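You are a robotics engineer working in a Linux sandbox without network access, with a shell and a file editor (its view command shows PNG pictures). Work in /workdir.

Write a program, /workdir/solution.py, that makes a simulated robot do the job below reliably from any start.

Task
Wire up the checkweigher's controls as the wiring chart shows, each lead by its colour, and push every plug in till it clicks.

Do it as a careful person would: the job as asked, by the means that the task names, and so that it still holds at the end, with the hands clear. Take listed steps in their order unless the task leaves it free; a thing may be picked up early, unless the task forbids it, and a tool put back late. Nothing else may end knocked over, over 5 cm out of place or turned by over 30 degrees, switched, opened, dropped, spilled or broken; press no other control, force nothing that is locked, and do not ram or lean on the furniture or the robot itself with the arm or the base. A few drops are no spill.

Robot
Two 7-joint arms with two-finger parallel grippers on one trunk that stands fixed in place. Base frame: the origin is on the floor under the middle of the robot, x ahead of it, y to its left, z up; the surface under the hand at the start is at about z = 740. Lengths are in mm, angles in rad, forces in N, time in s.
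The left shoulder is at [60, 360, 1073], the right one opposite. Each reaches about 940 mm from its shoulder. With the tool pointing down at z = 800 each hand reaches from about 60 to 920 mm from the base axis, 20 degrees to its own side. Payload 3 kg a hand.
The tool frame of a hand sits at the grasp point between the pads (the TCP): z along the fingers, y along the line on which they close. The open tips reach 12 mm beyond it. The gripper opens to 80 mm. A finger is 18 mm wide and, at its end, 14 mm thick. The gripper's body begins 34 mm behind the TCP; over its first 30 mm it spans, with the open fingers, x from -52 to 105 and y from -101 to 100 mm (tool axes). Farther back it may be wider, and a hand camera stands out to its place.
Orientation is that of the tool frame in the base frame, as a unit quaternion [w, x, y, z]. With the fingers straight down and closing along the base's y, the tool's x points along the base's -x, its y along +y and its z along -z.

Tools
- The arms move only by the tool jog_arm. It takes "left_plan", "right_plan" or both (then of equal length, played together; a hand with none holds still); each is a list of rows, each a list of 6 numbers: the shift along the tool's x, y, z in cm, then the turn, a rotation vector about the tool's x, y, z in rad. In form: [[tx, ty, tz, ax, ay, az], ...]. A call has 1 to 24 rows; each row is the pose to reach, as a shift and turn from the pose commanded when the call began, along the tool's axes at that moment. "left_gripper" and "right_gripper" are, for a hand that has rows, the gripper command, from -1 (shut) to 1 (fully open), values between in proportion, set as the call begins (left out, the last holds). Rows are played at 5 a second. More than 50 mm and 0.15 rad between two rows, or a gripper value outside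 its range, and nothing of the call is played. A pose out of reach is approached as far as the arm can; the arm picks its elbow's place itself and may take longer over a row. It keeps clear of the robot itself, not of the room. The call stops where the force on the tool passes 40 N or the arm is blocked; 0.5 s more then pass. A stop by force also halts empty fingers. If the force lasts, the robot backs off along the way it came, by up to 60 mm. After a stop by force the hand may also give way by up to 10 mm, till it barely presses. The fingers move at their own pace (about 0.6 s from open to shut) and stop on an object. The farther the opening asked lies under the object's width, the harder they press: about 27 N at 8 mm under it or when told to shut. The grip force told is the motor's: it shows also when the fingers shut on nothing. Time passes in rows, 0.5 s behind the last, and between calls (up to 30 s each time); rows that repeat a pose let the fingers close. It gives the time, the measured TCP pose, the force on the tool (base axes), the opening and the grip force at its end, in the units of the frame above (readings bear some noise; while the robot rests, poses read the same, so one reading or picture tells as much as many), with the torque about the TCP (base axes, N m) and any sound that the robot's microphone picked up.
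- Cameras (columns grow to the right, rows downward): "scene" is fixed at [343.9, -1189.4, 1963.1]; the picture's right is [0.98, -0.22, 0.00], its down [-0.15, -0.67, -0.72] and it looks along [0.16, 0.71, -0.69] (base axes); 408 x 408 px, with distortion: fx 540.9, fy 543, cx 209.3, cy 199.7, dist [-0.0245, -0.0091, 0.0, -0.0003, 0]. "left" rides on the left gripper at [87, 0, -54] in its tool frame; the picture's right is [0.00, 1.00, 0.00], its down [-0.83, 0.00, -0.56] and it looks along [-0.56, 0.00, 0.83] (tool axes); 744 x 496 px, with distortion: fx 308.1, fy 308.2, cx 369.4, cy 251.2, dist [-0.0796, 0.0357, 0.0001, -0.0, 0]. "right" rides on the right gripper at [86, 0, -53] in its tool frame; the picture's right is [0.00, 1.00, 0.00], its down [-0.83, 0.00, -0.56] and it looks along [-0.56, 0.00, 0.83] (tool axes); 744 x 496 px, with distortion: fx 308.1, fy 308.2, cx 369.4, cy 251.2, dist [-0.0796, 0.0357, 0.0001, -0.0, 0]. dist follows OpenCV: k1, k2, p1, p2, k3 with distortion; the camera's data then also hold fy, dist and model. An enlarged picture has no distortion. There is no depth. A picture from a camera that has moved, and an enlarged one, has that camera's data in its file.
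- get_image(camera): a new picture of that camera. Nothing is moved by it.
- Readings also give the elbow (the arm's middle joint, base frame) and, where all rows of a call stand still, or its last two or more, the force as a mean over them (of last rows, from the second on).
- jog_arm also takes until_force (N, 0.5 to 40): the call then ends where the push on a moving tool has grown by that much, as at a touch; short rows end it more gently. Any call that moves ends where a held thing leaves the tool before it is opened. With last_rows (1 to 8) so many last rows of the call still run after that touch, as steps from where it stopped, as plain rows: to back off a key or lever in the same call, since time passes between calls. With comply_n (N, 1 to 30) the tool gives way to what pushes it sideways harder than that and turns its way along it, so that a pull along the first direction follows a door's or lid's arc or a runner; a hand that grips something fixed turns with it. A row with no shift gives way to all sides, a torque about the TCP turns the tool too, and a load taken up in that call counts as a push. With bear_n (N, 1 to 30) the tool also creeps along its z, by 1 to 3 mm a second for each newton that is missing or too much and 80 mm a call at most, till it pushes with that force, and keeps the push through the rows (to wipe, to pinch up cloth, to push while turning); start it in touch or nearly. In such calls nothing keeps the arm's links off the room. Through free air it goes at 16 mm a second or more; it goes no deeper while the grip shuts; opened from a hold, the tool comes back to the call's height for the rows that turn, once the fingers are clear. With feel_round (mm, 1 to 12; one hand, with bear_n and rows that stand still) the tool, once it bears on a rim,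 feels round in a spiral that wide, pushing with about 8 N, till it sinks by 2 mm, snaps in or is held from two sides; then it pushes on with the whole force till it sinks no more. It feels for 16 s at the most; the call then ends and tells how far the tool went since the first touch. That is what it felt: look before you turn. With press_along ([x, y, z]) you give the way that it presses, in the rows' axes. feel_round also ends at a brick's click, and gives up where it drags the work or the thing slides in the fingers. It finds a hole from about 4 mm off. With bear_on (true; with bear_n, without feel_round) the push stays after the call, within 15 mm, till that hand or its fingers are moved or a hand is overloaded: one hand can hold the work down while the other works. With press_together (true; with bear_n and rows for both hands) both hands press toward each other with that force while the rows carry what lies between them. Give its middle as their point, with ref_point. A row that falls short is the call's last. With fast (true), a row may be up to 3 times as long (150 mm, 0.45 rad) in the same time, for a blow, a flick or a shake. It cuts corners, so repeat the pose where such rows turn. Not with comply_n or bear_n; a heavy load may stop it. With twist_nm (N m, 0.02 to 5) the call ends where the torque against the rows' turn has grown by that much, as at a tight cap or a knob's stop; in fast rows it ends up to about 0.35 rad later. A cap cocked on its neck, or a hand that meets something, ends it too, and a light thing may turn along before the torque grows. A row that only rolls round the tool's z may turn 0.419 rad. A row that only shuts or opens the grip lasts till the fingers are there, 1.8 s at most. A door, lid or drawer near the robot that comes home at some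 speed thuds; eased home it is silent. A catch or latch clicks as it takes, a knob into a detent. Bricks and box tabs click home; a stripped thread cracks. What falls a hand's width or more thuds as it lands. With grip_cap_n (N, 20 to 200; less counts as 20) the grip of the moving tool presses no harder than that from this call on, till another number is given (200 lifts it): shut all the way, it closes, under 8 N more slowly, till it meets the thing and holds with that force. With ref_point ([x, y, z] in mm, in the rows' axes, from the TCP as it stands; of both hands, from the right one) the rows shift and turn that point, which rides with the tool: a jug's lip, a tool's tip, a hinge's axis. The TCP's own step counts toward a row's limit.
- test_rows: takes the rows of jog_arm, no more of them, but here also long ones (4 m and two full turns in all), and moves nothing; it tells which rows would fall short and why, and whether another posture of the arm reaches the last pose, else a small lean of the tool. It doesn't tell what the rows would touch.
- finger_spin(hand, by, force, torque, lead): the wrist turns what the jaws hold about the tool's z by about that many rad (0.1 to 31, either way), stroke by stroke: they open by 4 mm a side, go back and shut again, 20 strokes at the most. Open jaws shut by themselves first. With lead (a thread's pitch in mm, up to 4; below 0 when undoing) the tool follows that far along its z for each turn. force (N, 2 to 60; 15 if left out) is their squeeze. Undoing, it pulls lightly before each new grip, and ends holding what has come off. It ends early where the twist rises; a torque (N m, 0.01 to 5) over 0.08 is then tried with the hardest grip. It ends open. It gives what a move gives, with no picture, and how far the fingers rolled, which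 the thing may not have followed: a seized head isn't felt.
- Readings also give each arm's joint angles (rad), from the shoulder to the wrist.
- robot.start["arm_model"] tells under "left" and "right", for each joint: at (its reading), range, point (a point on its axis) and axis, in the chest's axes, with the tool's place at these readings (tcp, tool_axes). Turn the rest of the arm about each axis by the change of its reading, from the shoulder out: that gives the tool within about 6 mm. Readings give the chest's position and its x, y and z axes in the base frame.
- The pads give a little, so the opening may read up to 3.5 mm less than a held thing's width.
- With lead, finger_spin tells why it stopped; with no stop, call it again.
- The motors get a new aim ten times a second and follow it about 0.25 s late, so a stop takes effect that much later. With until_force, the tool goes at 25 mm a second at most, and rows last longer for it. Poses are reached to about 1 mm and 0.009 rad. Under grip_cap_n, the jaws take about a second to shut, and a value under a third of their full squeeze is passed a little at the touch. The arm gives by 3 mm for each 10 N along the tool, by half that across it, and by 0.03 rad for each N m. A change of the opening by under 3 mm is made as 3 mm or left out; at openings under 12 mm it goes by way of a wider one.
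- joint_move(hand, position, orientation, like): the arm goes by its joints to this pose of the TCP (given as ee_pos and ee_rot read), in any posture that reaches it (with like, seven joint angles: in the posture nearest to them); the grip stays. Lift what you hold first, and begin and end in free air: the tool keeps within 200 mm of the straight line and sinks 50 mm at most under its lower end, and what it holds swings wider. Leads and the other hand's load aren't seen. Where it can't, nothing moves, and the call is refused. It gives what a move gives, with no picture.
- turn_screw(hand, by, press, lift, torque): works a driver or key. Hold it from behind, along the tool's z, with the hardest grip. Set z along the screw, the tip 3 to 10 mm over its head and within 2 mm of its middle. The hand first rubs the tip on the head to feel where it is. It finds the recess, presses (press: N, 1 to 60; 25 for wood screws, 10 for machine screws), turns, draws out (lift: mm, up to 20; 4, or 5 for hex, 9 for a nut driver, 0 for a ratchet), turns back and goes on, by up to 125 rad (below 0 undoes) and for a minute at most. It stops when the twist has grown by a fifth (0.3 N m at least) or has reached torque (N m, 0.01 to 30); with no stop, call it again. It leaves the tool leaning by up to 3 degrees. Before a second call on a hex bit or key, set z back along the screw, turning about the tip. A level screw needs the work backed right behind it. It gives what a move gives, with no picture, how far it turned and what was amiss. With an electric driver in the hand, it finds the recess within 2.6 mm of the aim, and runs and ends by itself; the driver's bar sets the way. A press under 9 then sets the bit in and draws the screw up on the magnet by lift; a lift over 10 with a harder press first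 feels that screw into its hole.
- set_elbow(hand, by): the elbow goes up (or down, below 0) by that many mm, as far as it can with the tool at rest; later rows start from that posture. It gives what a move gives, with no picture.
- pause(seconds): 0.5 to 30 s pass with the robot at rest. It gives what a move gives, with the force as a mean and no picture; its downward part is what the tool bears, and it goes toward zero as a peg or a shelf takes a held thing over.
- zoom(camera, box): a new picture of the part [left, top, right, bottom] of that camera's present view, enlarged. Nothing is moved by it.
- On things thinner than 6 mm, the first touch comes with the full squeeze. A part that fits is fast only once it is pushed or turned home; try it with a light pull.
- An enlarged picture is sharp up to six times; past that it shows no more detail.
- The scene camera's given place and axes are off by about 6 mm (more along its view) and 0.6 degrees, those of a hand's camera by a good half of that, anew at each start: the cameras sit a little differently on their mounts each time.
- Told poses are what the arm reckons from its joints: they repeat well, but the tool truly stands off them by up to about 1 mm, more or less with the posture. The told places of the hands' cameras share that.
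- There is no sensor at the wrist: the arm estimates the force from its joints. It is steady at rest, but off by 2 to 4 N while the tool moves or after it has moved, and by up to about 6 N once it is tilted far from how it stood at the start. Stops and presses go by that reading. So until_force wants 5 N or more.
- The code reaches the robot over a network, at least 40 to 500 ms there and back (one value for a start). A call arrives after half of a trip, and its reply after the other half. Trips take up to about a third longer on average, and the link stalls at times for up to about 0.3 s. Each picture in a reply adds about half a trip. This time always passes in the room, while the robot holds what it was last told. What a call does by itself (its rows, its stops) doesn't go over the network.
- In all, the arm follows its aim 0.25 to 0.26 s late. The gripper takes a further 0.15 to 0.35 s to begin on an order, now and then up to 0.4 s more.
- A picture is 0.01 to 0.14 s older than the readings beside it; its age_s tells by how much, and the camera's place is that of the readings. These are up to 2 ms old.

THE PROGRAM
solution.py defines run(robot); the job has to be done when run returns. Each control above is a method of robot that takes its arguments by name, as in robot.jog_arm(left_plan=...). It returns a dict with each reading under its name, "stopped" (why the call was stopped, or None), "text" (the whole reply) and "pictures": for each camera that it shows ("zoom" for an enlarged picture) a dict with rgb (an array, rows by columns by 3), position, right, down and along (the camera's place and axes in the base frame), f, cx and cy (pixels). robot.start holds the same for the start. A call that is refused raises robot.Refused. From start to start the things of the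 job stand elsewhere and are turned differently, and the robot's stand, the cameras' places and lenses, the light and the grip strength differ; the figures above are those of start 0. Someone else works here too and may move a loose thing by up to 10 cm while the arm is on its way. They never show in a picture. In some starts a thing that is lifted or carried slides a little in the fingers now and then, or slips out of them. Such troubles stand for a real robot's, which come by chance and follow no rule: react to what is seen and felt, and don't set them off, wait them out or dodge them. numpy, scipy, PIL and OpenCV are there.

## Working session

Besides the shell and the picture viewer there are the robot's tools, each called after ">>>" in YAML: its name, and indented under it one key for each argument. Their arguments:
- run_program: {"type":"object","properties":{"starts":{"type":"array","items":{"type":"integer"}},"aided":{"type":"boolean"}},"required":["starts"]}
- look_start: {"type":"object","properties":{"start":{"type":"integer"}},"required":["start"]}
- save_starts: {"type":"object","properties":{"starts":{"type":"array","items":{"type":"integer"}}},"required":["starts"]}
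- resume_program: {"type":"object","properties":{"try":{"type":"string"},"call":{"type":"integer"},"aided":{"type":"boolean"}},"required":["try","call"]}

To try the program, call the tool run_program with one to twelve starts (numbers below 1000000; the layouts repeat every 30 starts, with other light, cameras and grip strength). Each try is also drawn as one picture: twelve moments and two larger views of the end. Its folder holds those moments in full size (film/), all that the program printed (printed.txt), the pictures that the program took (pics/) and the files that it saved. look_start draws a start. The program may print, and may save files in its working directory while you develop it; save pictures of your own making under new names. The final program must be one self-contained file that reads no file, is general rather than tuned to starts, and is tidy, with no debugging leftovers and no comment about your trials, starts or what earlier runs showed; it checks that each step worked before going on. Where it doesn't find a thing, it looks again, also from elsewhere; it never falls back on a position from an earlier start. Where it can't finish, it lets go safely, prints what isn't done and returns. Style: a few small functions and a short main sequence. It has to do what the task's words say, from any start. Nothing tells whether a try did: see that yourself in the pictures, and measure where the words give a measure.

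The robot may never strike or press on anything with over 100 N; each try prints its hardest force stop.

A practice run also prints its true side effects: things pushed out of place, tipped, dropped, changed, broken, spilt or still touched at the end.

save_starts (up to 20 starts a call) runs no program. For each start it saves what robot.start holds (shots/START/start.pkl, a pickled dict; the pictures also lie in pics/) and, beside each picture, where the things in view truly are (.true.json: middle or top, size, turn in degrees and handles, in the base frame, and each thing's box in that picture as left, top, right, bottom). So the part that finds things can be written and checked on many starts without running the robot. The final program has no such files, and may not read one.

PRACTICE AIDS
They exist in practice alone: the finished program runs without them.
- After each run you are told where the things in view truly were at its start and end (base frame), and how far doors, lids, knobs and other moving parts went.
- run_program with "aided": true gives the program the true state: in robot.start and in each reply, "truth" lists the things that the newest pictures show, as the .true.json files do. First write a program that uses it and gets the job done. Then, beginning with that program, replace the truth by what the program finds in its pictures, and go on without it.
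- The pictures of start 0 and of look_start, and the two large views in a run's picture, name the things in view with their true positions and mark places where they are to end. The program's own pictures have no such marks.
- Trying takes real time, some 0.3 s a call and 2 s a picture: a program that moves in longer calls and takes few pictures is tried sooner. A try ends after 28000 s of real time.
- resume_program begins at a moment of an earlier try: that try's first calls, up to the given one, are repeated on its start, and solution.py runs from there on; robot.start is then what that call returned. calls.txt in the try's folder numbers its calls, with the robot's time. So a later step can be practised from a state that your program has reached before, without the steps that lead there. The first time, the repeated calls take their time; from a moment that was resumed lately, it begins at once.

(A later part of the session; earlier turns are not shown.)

>>> run_program:
  starts: [30,31,32,33,34,35,36,39,40,42,43,45]

```text
start 30: the program ran to its end; ended at 506 s after 274 calls; force stops 0; side effects: none; picture: runs/020_start30/film.png
truly, at the start (base frame, mm): green lead middle [502.0, 148.0, 743.0]; green plug middle [630.0, 182.0, 747.0], turned -96.0 degrees; green plug middle [622.0, 98.0, 747.0], turned -95.0 degrees; yellow lead middle [476.0, 249.0, 743.0]; yellow plug middle [585.0, 320.0, 747.0], turned -75.0 degrees; yellow plug middle [607.0, 240.0, 747.0], turned -80.0 degrees; red lead middle [530.0, -123.0, 743.0]; red plug middle [658.0, -93.0, 747.0], turned -95.0 degrees; red plug middle [650.0, -176.0, 747.0], turned -95.0 degrees; blue lead middle [558.0, 16.0, 743.0]; blue plug middle [684.0, 51.0, 747.0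], turned -93.0 degrees; blue plug middle [680.0, -33.0, 747.0], turned -93.0 degrees; black lead middle [535.0, -332.0, 743.0]; black plug middle [638.0, -251.0, 747.0], turned -71.0 degrees; black plug middle [666.0, -330.0, 747.0], turned -71.0 degrees
truly, at the end (base frame, mm): green lead middle [623.0, 161.0, 758.0]; green plug middle [745.0, 215.0, 780.0], turned -90.0 degrees; green plug middle [745.0, 114.0, 780.0], turned -90.0 degrees; yellow lead middle [635.0, 194.0, 763.0]; yellow plug middle [745.0, 315.0, 780.0], turned -90.0 degrees; yellow plug middle [745.0, 72.0, 780.0], turned -90.0 degrees; red lead middle [641.0, -105.0, 761.0]; red plug middle [745.0, 30.0, 780.0], turned -90.0 degrees; red plug middle [745.0, -240.0, 780.0], turned -90.0 degrees; blue lead middle [625.0, -80.0, 758.0]; blue plug middle [745.0, -12.0, 780.0], turned -90.0 degrees; blue plug middle [745.0, -150.0, 780.0], turned -90.0 degrees; black lead middle [641.0, -189.0, 762.0]; black plug middle [745.0, -54.0, 780.0], turned -90.0 degrees; black plug middle [745.0, -325.0, 780.0], turned -90.0 degrees

start 31: the program ran to its end; ended at 507 s after 255 calls; force stops 0; side effects: none; picture: runs/020_start31/film.png
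truly, at the start (base frame, mm): green lead middle [440.0, 109.0, 743.0]; green plug middle [577.0, 133.0, 747.0], turned -92.0 degrees; green plug middle [550.0, 62.0, 747.0], turned -92.0 degrees; yellow lead middle [495.0, 223.0, 743.0]; yellow plug middle [597.0, 306.0, 747.0], turned -70.0 degrees; yellow plug middle [627.0, 227.0, 747.0], turned -70.0 degrees; red lead middle [465.0, -171.0, 743.0]; red plug middle [585.0, -117.0, 747.0], turned -85.0 degrees; red plug middle [593.0, -201.0, 747.0], turned -85.0 degrees; blue lead middle [492.0, -9.0, 743.0]; blue plug middle [622.0, 13.0, 747.0], turned -101.0 degrees; blue plug middle [607.0, -71.0, 747.0], turned -98.0 degrees; black lead middle [443.0, -315.0, 743.0]; black plug middle [567.0, -272.0, 747.0], turned -90.0 degrees; black plug middle [567.0, -356.0, 747.0], turned -90.0 degrees
truly, at the end (base frame, mm): green lead middle [573.0, 115.0, 759.0]; green plug middle [695.0, 165.0, 780.0], turned -90.0 degrees; yellow lead middle [585.0, 142.0, 764.0]; yellow plug middle [695.0, 265.0, 780.0], turned -90.0 degrees; yellow plug middle [695.0, 22.0, 780.0], turned -90.0 degrees; red lead middle [591.0, -155.0, 760.0]; red plug middle [695.0, -20.0, 780.0], turned -90.0 degrees; red plug middle [695.0, -290.0, 779.0], turned -90.0 degrees; blue lead middle [574.0, -129.0, 757.0]; blue plug middle [695.0, -62.0, 779.0], turned -90.0 degrees; blue plug middle [695.0, -200.0, 780.0], turned -90.0 degrees; black lead middle [591.0, -239.0, 761.0]; black plug middle [695.0, -104.0, 780.0], turned -90.0 degrees; black plug middle [695.0, -375.0, 780.0], turned -90.0 degrees

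start 32: the program ran to its end; ended at 458 s after 294 calls; force stops 0; side effects: none; picture: runs/020_start32/film.png
truly, at the start (base frame, mm): green lead middle [488.0, -24.0, 744.0]; green plug middle [602.0, 41.0, 747.0], turned -81.0 degrees; green plug middle [619.0, -41.0, 747.0], turned -80.0 degrees; yellow lead middle [478.0, 216.0, 743.0]; yellow plug middle [600.0, 264.0, 747.0], turned -87.0 degrees; yellow plug middle [604.0, 180.0, 747.0], turned -87.0 degrees; red lead middle [479.0, -182.0, 743.0]; red plug middle [600.0, -131.0, 747.0], turned -86.0 degrees; red plug middle [606.0, -215.0, 747.0], turned -86.0 degrees; blue lead middle [512.0, -38.0, 743.0]; blue plug middle [637.0, 4.0, 747.0], turned -90.0 degrees; blue plug middle [637.0, -80.0, 747.0], turned -90.0 degrees; black lead middle [480.0, -377.0, 743.0]; black plug middle [554.0, -269.0, 747.0], turned -53.0 degrees; black plug middle [605.0, -336.0, 747.0], turned -53.0 degrees
truly, at the end (base frame, mm): green lead middle [573.0, 112.0, 758.0]; green plug middle [695.0, 165.0, 780.0], turned -90.0 degrees; green plug middle [695.0, 64.0, 780.0], turned -90.0 degrees; yellow lead middle [584.0, 144.0, 763.0]; yellow plug middle [695.0, 265.0, 780.0], turned -90.0 degrees; yellow plug middle [695.0, 22.0, 780.0], turned -90.0 degrees; red lead middle [591.0, -155.0, 761.0]; red plug middle [695.0, -20.0, 780.0], turned -90.0 degrees; red plug middle [695.0, -290.0, 780.0], turned -90.0 degrees; blue lead middle [575.0, -130.0, 758.0]; blue plug middle [695.0, -62.0, 780.0], turned -90.0 degrees; blue plug middle [695.0, -200.0, 780.0], turned -90.0 degrees; black lead middle [591.0, -239.0, 763.0]; black plug middle [695.0, -104.0, 780.0], turned -90.0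 degrees; black plug middle [695.0, -375.0, 780.0], turned -90.0 degrees

start 33: the program ran to its end; ended at 595 s after 282 calls; force stops 0; side effects: none; picture: runs/020_start33/film.png
truly, at the start (base frame, mm): green lead middle [414.0, -32.0, 744.0]; green plug middle [544.0, 11.0, 747.0], turned -88.0 degrees; green plug middle [533.0, -78.0, 747.0], turned -90.0 degrees; yellow lead middle [497.0, 248.0, 743.0]; yellow plug middle [628.0, 247.0, 747.0], turned -109.0 degrees; yellow plug middle [600.0, 167.0, 747.0], turned -109.0 degrees; red lead middle [483.0, -260.0, 743.0]; red plug middle [586.0, -179.0, 747.0], turned -71.0 degrees; red plug middle [615.0, -258.0, 747.0], turned -70.0 degrees; blue lead middle [490.0, -65.0, 743.0]; blue plug middle [615.0, -27.0, 747.0], turned -92.0 degrees; blue plug middle [613.0, -111.0, 747.0], turned -91.0 degrees; black lead middle [439.0, -317.0, 745.0]; black plug middle [568.0, -328.0, 748.0], turned -109.0 degrees; black plug middle [538.0, -403.0, 747.0], turned -115.0 degrees
truly, at the end (base frame, mm): green lead middle [573.0, 68.0, 758.0]; green plug middle [694.0, 115.0, 779.0], turned -89.0 degrees; green plug middle [695.0, 14.0, 780.0], turned -90.0 degrees; yellow lead middle [585.0, 94.0, 763.0]; yellow plug middle [695.0, 215.0, 780.0], turned -90.0 degrees; yellow plug middle [695.0, -28.0, 780.0], turned -90.0 degrees; red lead middle [591.0, -204.0, 760.0]; red plug middle [695.0, -70.0, 780.0], turned -90.0 degrees; red plug middle [695.0, -340.0, 780.0], turned -90.0 degrees; blue lead middle [575.0, -180.0, 757.0]; blue plug middle [695.0, -112.0, 780.0], turned -90.0 degrees; blue plug middle [695.0, -250.0, 780.0], turned -90.0 degrees; black lead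 middle [591.0, -289.0, 762.0]; black plug middle [695.0, -154.0, 780.0], turned -90.0 degrees; black plug middle [695.0, -425.0, 780.0], turned -90.0 degrees

start 34: the program ran to its end; ended at 429 s after 275 calls; force stops 0; side effects: none; picture: runs/020_start34/film.png
truly, at the start (base frame, mm): green lead middle [415.0, 108.0, 743.0]; green plug middle [540.0, 150.0, 747.0], turned -90.0 degrees; green plug middle [540.0, 66.0, 747.0], turned -90.0 degrees; yellow lead middle [438.0, 239.0, 743.0]; yellow plug middle [555.0, 298.0, 747.0], turned -82.0 degrees; yellow plug middle [567.0, 215.0, 747.0], turned -82.0 degrees; red lead middle [396.0, -124.0, 744.0]; red plug middle [507.0, -54.0, 747.0], turned -75.0 degrees; red plug middle [528.0, -135.0, 747.0], turned -75.0 degrees; blue lead middle [451.0, -46.0, 743.0]; blue plug middle [574.0, 10.0, 747.0], turned -84.0 degrees; blue plug middle [574.0, -75.0, 747.0], turned -81.0 degrees; black lead middle [430.0, -380.0, 743.0]; black plug middle [535.0, -301.0, 747.0], turned -72.0 degrees; black plug middle [561.0, -380.0, 747.0], turned -72.0 degrees; wiring chart middle [884.0, 57.0, 873.0], turned -92.0 degrees
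truly, at the end (base frame, mm): green lead middle [523.0, 111.0, 758.0]; green plug middle [645.0, 165.0, 780.0], turned -90.0 degrees; green plug middle [645.0, 64.0, 780.0], turned -90.0 degrees; yellow lead middle [535.0, 144.0, 763.0]; yellow plug middle [645.0, 265.0, 780.0], turned -90.0 degrees; yellow plug middle [645.0, 22.0, 780.0], turned -90.0 degrees; red lead middle [541.0, -155.0, 761.0]; red plug middle [645.0, -20.0, 780.0], turned -90.0 degrees; red plug middle [645.0, -290.0, 780.0], turned -90.0 degrees; blue lead middle [524.0, -138.0, 758.0]; blue plug middle [644.0, -63.0, 780.0], turned -88.0 degrees; blue plug middle [645.0, -200.0, 780.0], turned -90.0 degrees; black lead middle [540.0, -239.0, 764.0]; black plug middle [645.0, -104.0, 780.0], turned -90.0 degrees; black plug middle [645.0, -375.0, 780.0], turned -90.0 degrees

start 35: the program ran to its end; ended at 589 s after 295 calls; force stops 0; side effects: none; picture: runs/020_start35/film.png
truly, at the start (base frame, mm): green lead middle [519.0, 112.0, 744.0]; green plug middle [647.0, 141.0, 747.0], turned -96.0 degrees; green plug middle [639.0, 58.0, 747.0], turned -96.0 degrees; yellow lead middle [533.0, 233.0, 743.0]; yellow plug middle [656.0, 278.0, 747.0], turned -88.0 degrees; yellow plug middle [658.0, 194.0, 747.0], turned -88.0 degrees; red lead middle [496.0, -112.0, 743.0]; red plug middle [590.0, -21.0, 747.0], turned -64.0 degrees; red plug middle [626.0, -96.0, 747.0], turned -64.0 degrees; blue lead middle [560.0, 66.0, 743.0]; blue plug middle [685.0, 107.0, 747.0], turned -90.0 degrees; blue plug middle [684.0, 23.0, 747.0], turned -90.0 degrees; black lead middle [543.0, -247.0, 743.0]; black plug middle [654.0, -177.0, 747.0], turned -76.0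 degrees; black plug middle [674.0, -259.0, 747.0], turned -76.0 degrees
truly, at the end (base frame, mm): green lead middle [623.0, 213.0, 760.0]; green plug middle [745.0, 265.0, 780.0], turned -90.0 degrees; green plug middle [745.0, 164.0, 780.0], turned -90.0 degrees; yellow lead middle [635.0, 242.0, 760.0]; yellow plug middle [745.0, 365.0, 780.0], turned -90.0 degrees; yellow plug middle [745.0, 122.0, 780.0], turned -90.0 degrees; red lead middle [641.0, -55.0, 761.0]; red plug middle [745.0, 80.0, 780.0], turned -90.0 degrees; red plug middle [745.0, -190.0, 780.0], turned -90.0 degrees; blue lead middle [624.0, -30.0, 758.0]; blue plug middle [745.0, 38.0, 780.0], turned -90.0 degrees; blue plug middle [745.0, -100.0, 780.0], turned -90.0 degrees; black lead middle [641.0, -139.0, 762.0]; black plug middle [745.0, -4.0, 780.0], turned -90.0 degrees; black plug middle [745.0, -275.0, 780.0], turned -90.0 degrees

start 36: the program ran to its end; ended at 509 s after 331 calls; force stops 0; side effects: none; picture: runs/020_start36/film.png
truly, at the start (base frame, mm): green lead middle [453.0, 185.0, 743.0]; green plug middle [575.0, 233.0, 747.0], turned -87.0 degrees; green plug middle [579.0, 149.0, 747.0], turned -87.0 degrees; yellow lead middle [426.0, 409.0, 743.0]; yellow plug middle [556.0, 391.0, 747.0], turned -117.0 degrees; yellow plug middle [518.0, 316.0, 747.0], turned -117.0 degrees; red lead middle [444.0, 4.0, 744.0]; red plug middle [564.0, 64.0, 747.0], turned -79.0 degrees; red plug middle [571.0, -18.0, 747.0], turned -83.0 degrees; blue lead middle [418.0, 38.0, 743.0]; blue plug middle [530.0, 106.0, 747.0], turned -78.0 degrees; blue plug middle [548.0, 25.0, 747.0], turned -79.0 degrees; black lead middle [393.0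, -146.0, 743.0]; black plug middle [512.0, -92.0, 747.0], turned -84.0 degrees; black plug middle [521.0, -175.0, 747.0], turned -84.0 degrees; wiring chart middle [884.0, 81.0, 873.0], turned -89.0 degrees
truly, at the end (base frame, mm): green lead middle [523.0, 211.0, 759.0]; green plug middle [645.0, 265.0, 780.0], turned -90.0 degrees; green plug middle [645.0, 164.0, 780.0], turned -90.0 degrees; yellow lead middle [535.0, 244.0, 764.0]; yellow plug middle [645.0, 365.0, 780.0], turned -90.0 degrees; yellow plug middle [645.0, 122.0, 780.0], turned -90.0 degrees; red lead middle [541.0, -54.0, 761.0]; red plug middle [645.0, 80.0, 780.0], turned -89.0 degrees; red plug middle [645.0, -190.0, 780.0], turned -90.0 degrees; blue lead middle [524.0, -29.0, 758.0]; blue plug middle [644.0, 39.0, 780.0], turned -92.0 degrees; blue plug middle [645.0, -100.0, 780.0], turned -90.0 degrees; black lead middle [541.0, -138.0, 763.0]; black plug middle [645.0, -4.0, 780.0], turned -90.0 degrees; black plug middle [645.0, -275.0, 780.0], turned -90.0 degrees

start 39: the program ran to its end; ended at 476 s after 275 calls; force stops 0; side effects: none; picture: runs/020_start39/film.png
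truly, at the start (base frame, mm): green lead middle [481.0, 140.0, 743.0]; green plug middle [600.0, 194.0, 747.0], turned -84.0 degrees; green plug middle [608.0, 110.0, 747.0], turned -84.0 degrees; yellow lead middle [482.0, 248.0, 743.0]; yellow plug middle [579.0, 337.0, 747.0], turned -66.0 degrees; yellow plug middle [613.0, 260.0, 747.0], turned -66.0 degrees; red lead middle [423.0, -72.0, 744.0]; red plug middle [544.0, -55.0, 748.0], turned -111.0 degrees; red plug middle [545.0, -136.0, 747.0], turned -97.0 degrees; blue lead middle [493.0, 16.0, 745.0]; blue plug middle [621.0, 55.0, 747.0], turned -88.0 degrees; blue plug middle [614.0, -27.0, 747.0], turned -91.0 degrees; black lead middle [473.0, -310.0, 743.0]; black plug middle [576.0, -229.0, 747.0], turned -70.0 degrees; black plug middle [604.0, -308.0, 747.0], turned -70.0 degrees
truly, at the end (base frame, mm): green lead middle [573.0, 162.0, 759.0]; green plug middle [695.0, 215.0, 780.0], turned -90.0 degrees; green plug middle [695.0, 114.0, 780.0], turned -90.0 degrees; yellow lead middle [585.0, 194.0, 764.0]; yellow plug middle [695.0, 315.0, 780.0], turned -90.0 degrees; yellow plug middle [695.0, 72.0, 780.0], turned -90.0 degrees; red lead middle [591.0, -104.0, 761.0]; red plug middle [695.0, 30.0, 780.0], turned -90.0 degrees; red plug middle [695.0, -240.0, 780.0], turned -90.0 degrees; blue lead middle [575.0, -80.0, 757.0]; blue plug middle [695.0, -12.0, 780.0], turned -90.0 degrees; blue plug middle [695.0, -150.0, 780.0], turned -90.0 degrees; black lead middle [591.0, -189.0, 762.0]; black plug middle [695.0, -54.0, 780.0], turned -90.0 degrees; black plug middle [695.0, -325.0, 780.0], turned -90.0 degrees

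start 40: the program ran to its end; ended at 502 s after 269 calls; force stops 0; side effects: none; picture: runs/020_start40/film.png
truly, at the start (base frame, mm): green lead middle [508.0, 122.0, 743.0]; green plug middle [624.0, 183.0, 747.0], turned -81.0 degrees; green plug middle [638.0, 101.0, 747.0], turned -81.0 degrees; yellow lead middle [493.0, 297.0, 743.0]; yellow plug middle [621.0, 327.0, 747.0], turned -96.0 degrees; yellow plug middle [613.0, 244.0, 747.0], turned -96.0 degrees; red lead middle [527.0, -93.0, 743.0]; red plug middle [658.0, -91.0, 747.0], turned -108.0 degrees; red plug middle [632.0, -171.0, 747.0], turned -108.0 degrees; blue lead middle [523.0, 11.0, 743.0]; blue plug middle [647.0, 54.0, 747.0], turned -89.0 degrees; blue plug middle [648.0, -30.0, 747.0], turned -89.0 degrees; black lead middle [553.0, -302.0, 743.0]; black plug middle [675.0, -255.0, 747.0], turned -88.0 degrees; black plug middle [679.0, -339.0, 747.0], turned -88.0 degrees
truly, at the end (base frame, mm): green lead middle [623.0, 161.0, 758.0]; green plug middle [745.0, 215.0, 780.0], turned -90.0 degrees; green plug middle [745.0, 114.0, 780.0], turned -90.0 degrees; yellow lead middle [635.0, 194.0, 763.0]; yellow plug middle [745.0, 315.0, 780.0], turned -90.0 degrees; yellow plug middle [745.0, 72.0, 780.0], turned -90.0 degrees; red lead middle [641.0, -104.0, 759.0]; red plug middle [745.0, 30.0, 780.0], turned -90.0 degrees; red plug middle [745.0, -240.0, 780.0], turned -90.0 degrees; blue lead middle [624.0, -82.0, 759.0]; blue plug middle [745.0, -12.0, 780.0], turned -90.0 degrees; blue plug middle [745.0, -150.0, 780.0], turned -90.0 degrees; black lead middle [641.0, -189.0, 762.0]; black plug middle [745.0, -54.0, 780.0], turned -90.0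 degrees; black plug middle [745.0, -325.0, 780.0], turned -90.0 degrees

start 42: the program ran to its end; ended at 456 s after 292 calls; force stops 0; side effects: none; picture: runs/020_start42/film.png
truly, at the start (base frame, mm): green lead middle [418.0, 48.0, 743.0]; green plug middle [526.0, 122.0, 747.0], turned -74.0 degrees; green plug middle [549.0, 41.0, 747.0], turned -74.0 degrees; yellow lead middle [418.0, 193.0, 743.0]; yellow plug middle [521.0, 274.0, 747.0], turned -70.0 degrees; yellow plug middle [549.0, 195.0, 747.0], turned -70.0 degrees; red lead middle [436.0, -170.0, 743.0]; red plug middle [560.0, -128.0, 747.0], turned -90.0 degrees; red plug middle [561.0, -212.0, 747.0], turned -90.0 degrees; blue lead middle [446.0, -60.0, 743.0]; blue plug middle [568.0, -13.0, 747.0], turned -87.0 degrees; blue plug middle [572.0, -97.0, 747.0], turned -87.0 degrees; black lead middle [415.0, -337.0, 743.0]; black plug middle [528.0, -270.0, 747.0], turned -78.0 degrees; black plug middle [545.0, -352.0, 747.0], turned -78.0 degrees; wiring chart middle [859.0, -158.0, 873.0], turned -89.0 degrees
truly, at the end (base frame, mm): green lead middle [523.0, 111.0, 759.0]; green plug middle [645.0, 165.0, 780.0], turned -90.0 degrees; green plug middle [645.0, 64.0, 780.0], turned -90.0 degrees; yellow lead middle [535.0, 144.0, 764.0]; yellow plug middle [645.0, 265.0, 780.0], turned -90.0 degrees; yellow plug middle [645.0, 22.0, 780.0], turned -90.0 degrees; red lead middle [541.0, -155.0, 760.0]; red plug middle [645.0, -20.0, 780.0], turned -90.0 degrees; red plug middle [645.0, -290.0, 780.0], turned -90.0 degrees; blue lead middle [524.0, -129.0, 757.0]; blue plug middle [644.0, -62.0, 779.0], turned -90.0 degrees; blue plug middle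 [645.0, -200.0, 780.0], turned -90.0 degrees; black lead middle [541.0, -239.0, 761.0]; black plug middle [644.0, -104.0, 779.0], turned -90.0 degrees; black plug middle [645.0, -375.0, 780.0], turned -90.0 degrees

start 43: the program ran to its end; ended at 435 s after 266 calls; force stops 0; side effects: none; picture: runs/020_start43/film.png
truly, at the start (base frame, mm): green lead middle [490.0, 90.0, 743.0]; green plug middle [609.0, 145.0, 747.0], turned -82.0 degrees; green plug middle [618.0, 65.0, 747.0], turned -85.0 degrees; yellow lead middle [457.0, 203.0, 743.0]; yellow plug middle [565.0, 274.0, 747.0], turned -73.0 degrees; yellow plug middle [590.0, 195.0, 747.0], turned -80.0 degrees; red lead middle [468.0, -104.0, 744.0]; red plug middle [598.0, -122.0, 747.0], turned -115.0 degrees; red plug middle [561.0, -197.0, 747.0], turned -116.0 degrees; blue lead middle [488.0, -25.0, 744.0]; blue plug middle [612.0, 15.0, 747.0], turned -90.0 degrees; blue plug middle [612.0, -69.0, 747.0], turned -91.0 degrees; black lead middle [438.0, -313.0, 743.0]; black plug middle [565.0, -278.0, 747.0], turned -93.0 degrees; black plug middle [560.0, -362.0, 747.0], turned -93.0 degrees
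truly, at the end (base frame, mm): green lead middle [573.0, 111.0, 759.0]; green plug middle [695.0, 165.0, 780.0], turned -90.0 degrees; green plug middle [695.0, 64.0, 780.0], turned -90.0 degrees; yellow lead middle [585.0, 144.0, 763.0]; yellow plug middle [695.0, 265.0, 780.0], turned -90.0 degrees; yellow plug middle [695.0, 22.0, 780.0], turned -90.0 degrees; red lead middle [591.0, -154.0, 761.0]; red plug middle [695.0, -20.0, 780.0], turned -90.0 degrees; red plug middle [695.0, -290.0, 780.0], turned -90.0 degrees; blue lead middle [574.0, -127.0, 757.0]; blue plug middle [695.0, -62.0, 780.0], turned -90.0 degrees; blue plug middle [695.0, -200.0, 779.0], turned -90.0 degrees; black lead middle [591.0, -240.0, 761.0]; black plug middle [695.0, -104.0, 780.0], turned -90.0 degrees; black plug middle [695.0, -375.0, 780.0], turned -90.0 degrees

start 45: the program ran to its end; ended at 4228 s after 2215 calls; force stops 0; side effects: none; picture: runs/020_start45/film.png
truly, at the start (base frame, mm): green lead middle [468.0, 94.0, 745.0]; green plug middle [572.0, 173.0, 747.0], turned -70.0 degrees; green plug middle [599.0, 94.0, 748.0], turned -76.0 degrees; yellow lead middle [402.0, 305.0, 742.0]; yellow plug middle [533.0, 296.0, 747.0], turned -113.0 degrees; yellow plug middle [501.0, 219.0, 747.0], turned -113.0 degrees; red lead middle [417.0, -24.0, 743.0]; red plug middle [555.0, 13.0, 748.0], turned -84.0 degrees; red plug middle [526.0, -70.0, 747.0], turned -91.0 degrees; blue lead middle [491.0, 52.0, 743.0]; blue plug middle [629.0, 44.0, 747.0], turned -109.0 degrees; blue plug middle [583.0, -32.0, 747.0], turned -108.0 degrees; black lead middle [417.0, -198.0, 743.0]; black plug middle [536.0, -142.0, 747.0], turned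 -83.0 degrees; black plug middle [545.0, -225.0, 747.0], turned -83.0 degrees
truly, at the end (base frame, mm): green lead middle [437.0, 246.0, 743.0]; green plug middle [567.0, 308.0, 747.0], turned -91.0 degrees; green plug middle [538.0, 127.0, 747.0], turned -125.0 degrees; yellow lead middle [450.0, 233.0, 745.0]; yellow plug middle [591.0, 292.0, 747.0], turned -76.0 degrees; yellow plug middle [553.0, 165.0, 748.0], turned -95.0 degrees; red lead middle [423.0, -89.0, 743.0]; red plug middle [532.0, 28.0, 748.0], turned -46.0 degrees; red plug middle [542.0, -157.0, 747.0], turned -91.0 degrees; blue lead middle [434.0, 42.0, 743.0]; blue plug middle [546.0, 81.0, 747.0], turned -98.0 degrees; blue plug middle [565.0, -27.0, 747.0], turned -109.0 degrees; black lead middle [565.0, -61.0, 752.0]; black plug middle [694.0, 29.0, 780.0], turned -86.0 degrees; black plug middle [654.0, -201.0, 747.0], turned -131.0 degrees
Not done: the blue lead is not plugged into port 4.
Not done: the blue lead is not plugged into reject valve.
Not done: the green lead is not plugged into port 1.
Not done: the green lead is not plugged into load cell.
Not done: the yellow lead is not plugged into port 2.
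Not done: the yellow lead is not plugged into photo eye.
Not done: the red lead is not plugged into port 3.
Not done: the red lead is not plugged into belt encoder.
Not done: the black lead is not plugged into warning beacon.
```

```bash
cd /workdir; head -90 runs/020_start45/dbg.txt | cut -c1-200
```

```text
#12 cal left [709.5 108.7 779.7] -5.21 [-0.958, -20.489, 6.17, -0.08, -0.027, 0.023] 7 0.41
#20 cal left [710.5 110.1 779.7] -4.85 [0.431, -22.733, 10.553, -0.092, -0.038, 0.012] 14 0.82
#30 cal right [710.7 114.4 779.7] -0.05 [-1.236, -2.844, 0.691, 0.002, -0.0, 0.003] 10 0.13
#38 cal right [710.6 114.5 779.7] -0.09 [-1.222, -2.665, 0.81, 0.003, 0.001, 0.002] 21 0.13
#41  seen blue [-79.8 -70.9] -18.51 0.97 0.51
#42  seen blue [-119.2 -150.5] -18.32 0.96 0.49
#44 blue port 4 left
#47   close [-81.6 -73.0] -21.23 0.57
#47   entry 0 0 covered -0.00 -> -0.00
#51   grasp [-0.1 0.4 0.6] 13.40 [0.1 -0.8 0.1]
#55   held [-4.7 0.6 -7.2] 6.55 0.43 13.40 blue
#63  seen blue [-104.1 -159.5] 159.67 0.98 0.52
#64  seen blue [-87.2 -57.5] -7.98 0.87 0.57
#64 blue port 4 left
#67   close [-102.0 -53.7] -9.57 0.57
#67   entry 0 0 covered -0.00 -> -0.00
#71   grasp [-0.2 -0.0 -0.2] 13.40 [0.1 1.2 0.3]
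#75   held [-2.2 1.0 -6.8] 6.54 0.40 13.40 blue
#83  seen blue [-104.2 -159.4] 159.14 1.00 0.51
#84  seen blue [-111.1 -47.5] -7.14 0.90 0.57
#84 blue port 4 left
#87   close [-123.7 -43.9] -9.56 0.58
#87   entry 0 0 covered 0.00 -> 0.00
#91   grasp [-0.4 0.4 0.3] 13.40 [-0.5 0.0 -0.6]
#95   held [-0.2 0.1 -6.0] 3.02 0.38 13.40 blue
#103  seen blue [-133.8 -46.5] -12.10 1.00 0.52
#104  seen blue [-104.4 -159.1] 159.93 0.98 0.52
#104 blue port 4 left
#107   close [-144.3 -43.1] -14.53 0.56
#107   entry 0 0 covered -0.00 -> -0.00
#111   grasp [-0.1 -0.2 0.2] 13.40 [-0.3 0.3 0.2]
#113    ! steep route [-1.651, -0.696, 2.37, 2.241, 1.592, 0.195, -0.878]
#115   held [-5.0 0.4 -7.5] 5.48 0.39 13.40 blue
#123  seen blue [-113.7 -153.6] 162.10 0.99 0.50
#124  seen blue [-155.1 -46.6] -8.41 0.88 0.53
#124 blue port 4 left
#127   close [-164.3 -43.1] -10.46 0.55
#127   entry 0 0 covered 0.00 -> 0.00
#131   grasp [-0.7 0.2 0.3] 13.40 [0.7 1.4 0.5]
#133    ! steep route [-1.56, -0.703, 2.332, 2.29, 1.599, 0.178, -0.766]
#135   held [-4.8 0.2 -7.2] 5.61 0.41 13.40 blue
#143  seen blue [-123.0 -149.5] 162.53 0.98 0.49
#144  seen blue [-158.8 -46.7] -8.79 0.90 0.53
#144 blue port 4 left
#147   close [-167.3 -43.4] -10.73 0.54
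#147   entry 0 0 covered 0.00 -> 0.00
#151   grasp [-0.7 0.4 0.1] 13.40 [-0.5 -0.1 -0.2]
#153    ! steep route [-1.59, -0.675, 2.367, 2.295, 1.6, 0.148, -0.787]
#155   held [-4.6 0.5 -6.9] 6.34 0.40 13.40 blue
#163  seen blue [-118.2 -157.4] 152.71 1.00 0.51
#164  seen blue [-157.4 -47.4] -13.24 0.97 0.53
#164 blue port 4 left
#167   close [-166.5 -44.0] -15.45 0.55
#167   entry 0 0 covered 0.00 -> 0.00
#171   grasp [-0.8 0.3 -0.1] 13.40 [-0.7 0.8 -0.7]
#173    ! steep route [-1.649, -0.642, 2.414, 2.285, 1.674, 0.141, -0.976]
#175   held [-4.6 0.5 -6.8] 8.02 0.39 13.40 blue
#183  seen blue [-147.6 -46.5] -21.56 0.99 0.58
#184  seen blue [-121.5 -158.8] 152.65 0.98 0.50
#184 blue port 4 left
#187   close [-157.1 -42.9] -24.17 0.59
#187   entry 0 0 covered -0.00 -> -0.00
#191   grasp [-0.5 0.3 -0.3] 13.20 [-0.1 0.2 0.1]
#193    ! steep route [-1.696, -0.63, 2.405, 2.267, 1.735, 0.216, -1.22]
#195   held [-2.7 0.6 -6.3] 10.10 0.38 13.20 blue
#203  seen green [-133.0 53.8] -2.53 0.92 0.52
#204  seen green [-130.5 13.7] 7.80 0.81 0.49
#204 green load cell left
#207   close [-141.6 58.1] -0.76 0.54
#207   entry 0 0 covered 0.50 -> 0.50
#211   grasp [-0.4 -0.2 -0.2] 13.70 [0.5 0.5 -0.5]
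#213    ! steep route [-1.778, -0.649, 2.375, 2.316, 1.677, 0.136, -0.887]
#215   held [-4.6 0.1 -7.0] 5.20 0.41 13.40 green
#223  seen green [-114.1 -1.0] 167.42 0.83 0.46
#224  seen green [-155.7 67.2] -14.19 0.79 0.52
#224 green load cell left
#227   close [-163.2 70.3] -13.84 0.57
#227   entry 0 0 covered 0.00 -> 0.00
#231   grasp [-0.8 -0.1 0.4] 13.40 [1.0 1.2 0.2]
#233    ! steep route [-1.861, -0.543, 2.409, 2.368, 1.906, 0.175, -1.422]
#235   held [-3.6 0.3 -7.5] 5.93 0.38 13.40 green
#243  seen green [-159.1 82.6] -8.70 0.90 0.54
#244  seen green [-117.9 2.1] 167.37 0.89 0.48
#244 green load cell left
#247   close [-165.9 86.2] -9.61 0.60
#247   entry 0 0 covered 0.00 -> 0.00
#251   grasp [-0.5 -0.3 0.6] 13.70 [-0.5 0.8 -0.9]
#253    ! steep route [-1.829, -0.562, 2.367, 2.384, 1.904, 0.178, -1.349]
#255   held [-1.8 1.0 -4.3] 3.29 0.51 13.70 green
#263  seen green [-161.9 98.8] -8.63 0.87 0.51
```

View /workdir/runs/020_start45/film.png

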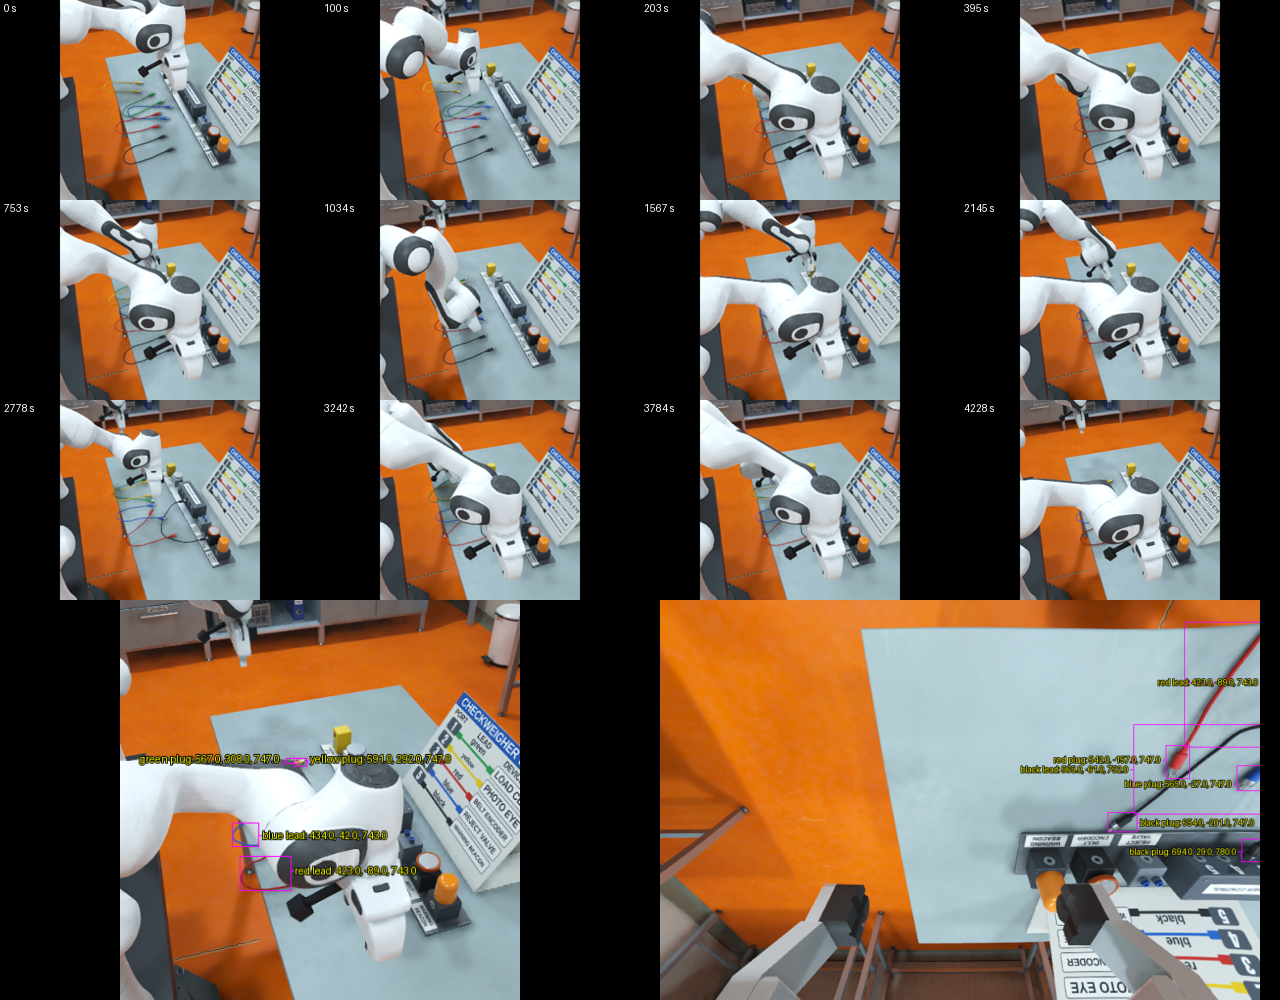

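```bash
cd /workdir; head -3 runs/014_start15/dbg.txt; head -14 runs/020_start45/calls.txt | cut -c1-150; ls runs/020_start45/pics | head -20; cat dev/t8.py | head -40; ls dev
```

```text
#12 cal left [709.6 29.7 779.7] 0.07 [-1.313, 3.125, -0.069, 0.001, -0.002, 0.004] 21 0.09
#22 cal right [708.1 31.4 779.7] -0.09 [1.282, 0.353, 5.712, -0.003, -0.001, -0.002] 20 0.14
#25  seen blue [-87.8 17.9] -19.53 0.98 0.56
1 0.9 s jog_arm
2 3.3 s jog_arm
3 6.2 s jog_arm
4 6.6 s get_image
5 11.2 s jog_arm
6 11.7 s get_image
7 14.6 s jog_arm
8 15.0 s get_image
9 17.7 s jog_arm
10 18.1 s get_image
11 21.1 s jog_arm
12 21.5 s get_image
13 29.2 s jog_arm
14 29.6 s get_image
000_left.json
000_left.png
000_right.json
000_right.png
000_scene.json
000_scene.png
005_left.json
005_left.png
008_left.json
008_left.png
010_left.json
010_left.png
013_left.json
013_left.png
015_left.json
015_left.png
018_left.json
018_left.png
020_left.json
020_left.png
# colour_of on logged held / seated zooms
import sys; sys.path.insert(0,'dev')
from lg import *
exec(open('dev/p1.py').read()+open('dev/p2.py').read())
def shares(view,plug):
    spots = plane_grid(plug.centre, plug.axes[0], np.arange(-14.0, -6), plug.axes[1], np.arange(-3.0, 4))
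    masks = colour_masks(view.rgb.astype(np.float32), np.ones(view.rgb.shape[:2], bool))
    rgb=view.sample(view.rgb,spots).reshape(-1,3).mean(0)
    return {colour: round(float(view.sample(masks[colour], spots).mean()),2) for colour in HUES}, rgb.round()
for d in sorted(glob.glob(f'/workdir/runs/{int(sys.argv[1]):03d}_*'),key=lambda d:int(d.split('start')[-1])):
    n=sys.argv[1]+':'+d.split('start')[-1]; l=load(n); C=cal(n); col=None; own=[];other=[]
    for t in open(d+'/dbg.txt'):
        m=re.match(r'#\d+ (blue|green|yellow|red|black) ',t)
        if m: col=m[1]
        m=re.match(r'#(\d+) +(held|check) ?(.*?) \[(\S+) (\S+) (\S+)\] (\S+) (\S+)',t)
        if not m or float(m[8])<0.3: continue
        i=int(m[1]); side=l[i][1]['camera']; rail=Rail(*C[side][0]); v=View(l[i][2]['pictures']['zoom'],C[side][1]); off=np.array([float(x) for x in m.groups()[3:6]])
        if m[2]=='held': c=np.array(l[i-1][2][side+'_ee_pos'])+[2,0,-8.4]+off; want=col
        else: c=rail.point(SEATED+off[0],SOCKETS[m[3]]+off[1]); want=[k for k in CHART if m[3] in CHART[k]][0]
        sh,rgb=shares(v,Plug(c,rail.axes[0]))
        o=max(x for k,x in sh.items() if k!=want)
        if o>0.15 or sh.get(want,1)<0.85: print(n,i,m[2],want,sh,rgb)
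base.py
cam.py
cj.py
dist.py
ent.py
fitrail.py
jt.py
lg.py
m20.py
maps.py
mk.sh
p1.py
p2.py
p2_v1.py
p2_v2.py
p2b.py
p3.py
p3_v1.py
p3_v2.py
p3_v3.py
pics.py
probe.py
prof.py
rec.py
seat.py
show.py
sm.py
st.py
st2.py
t1.py
t2.py
t3.py
t4.py
t5.py
t6.py
t7.py
t8.py
tri.py
v1.py
zs.py
```

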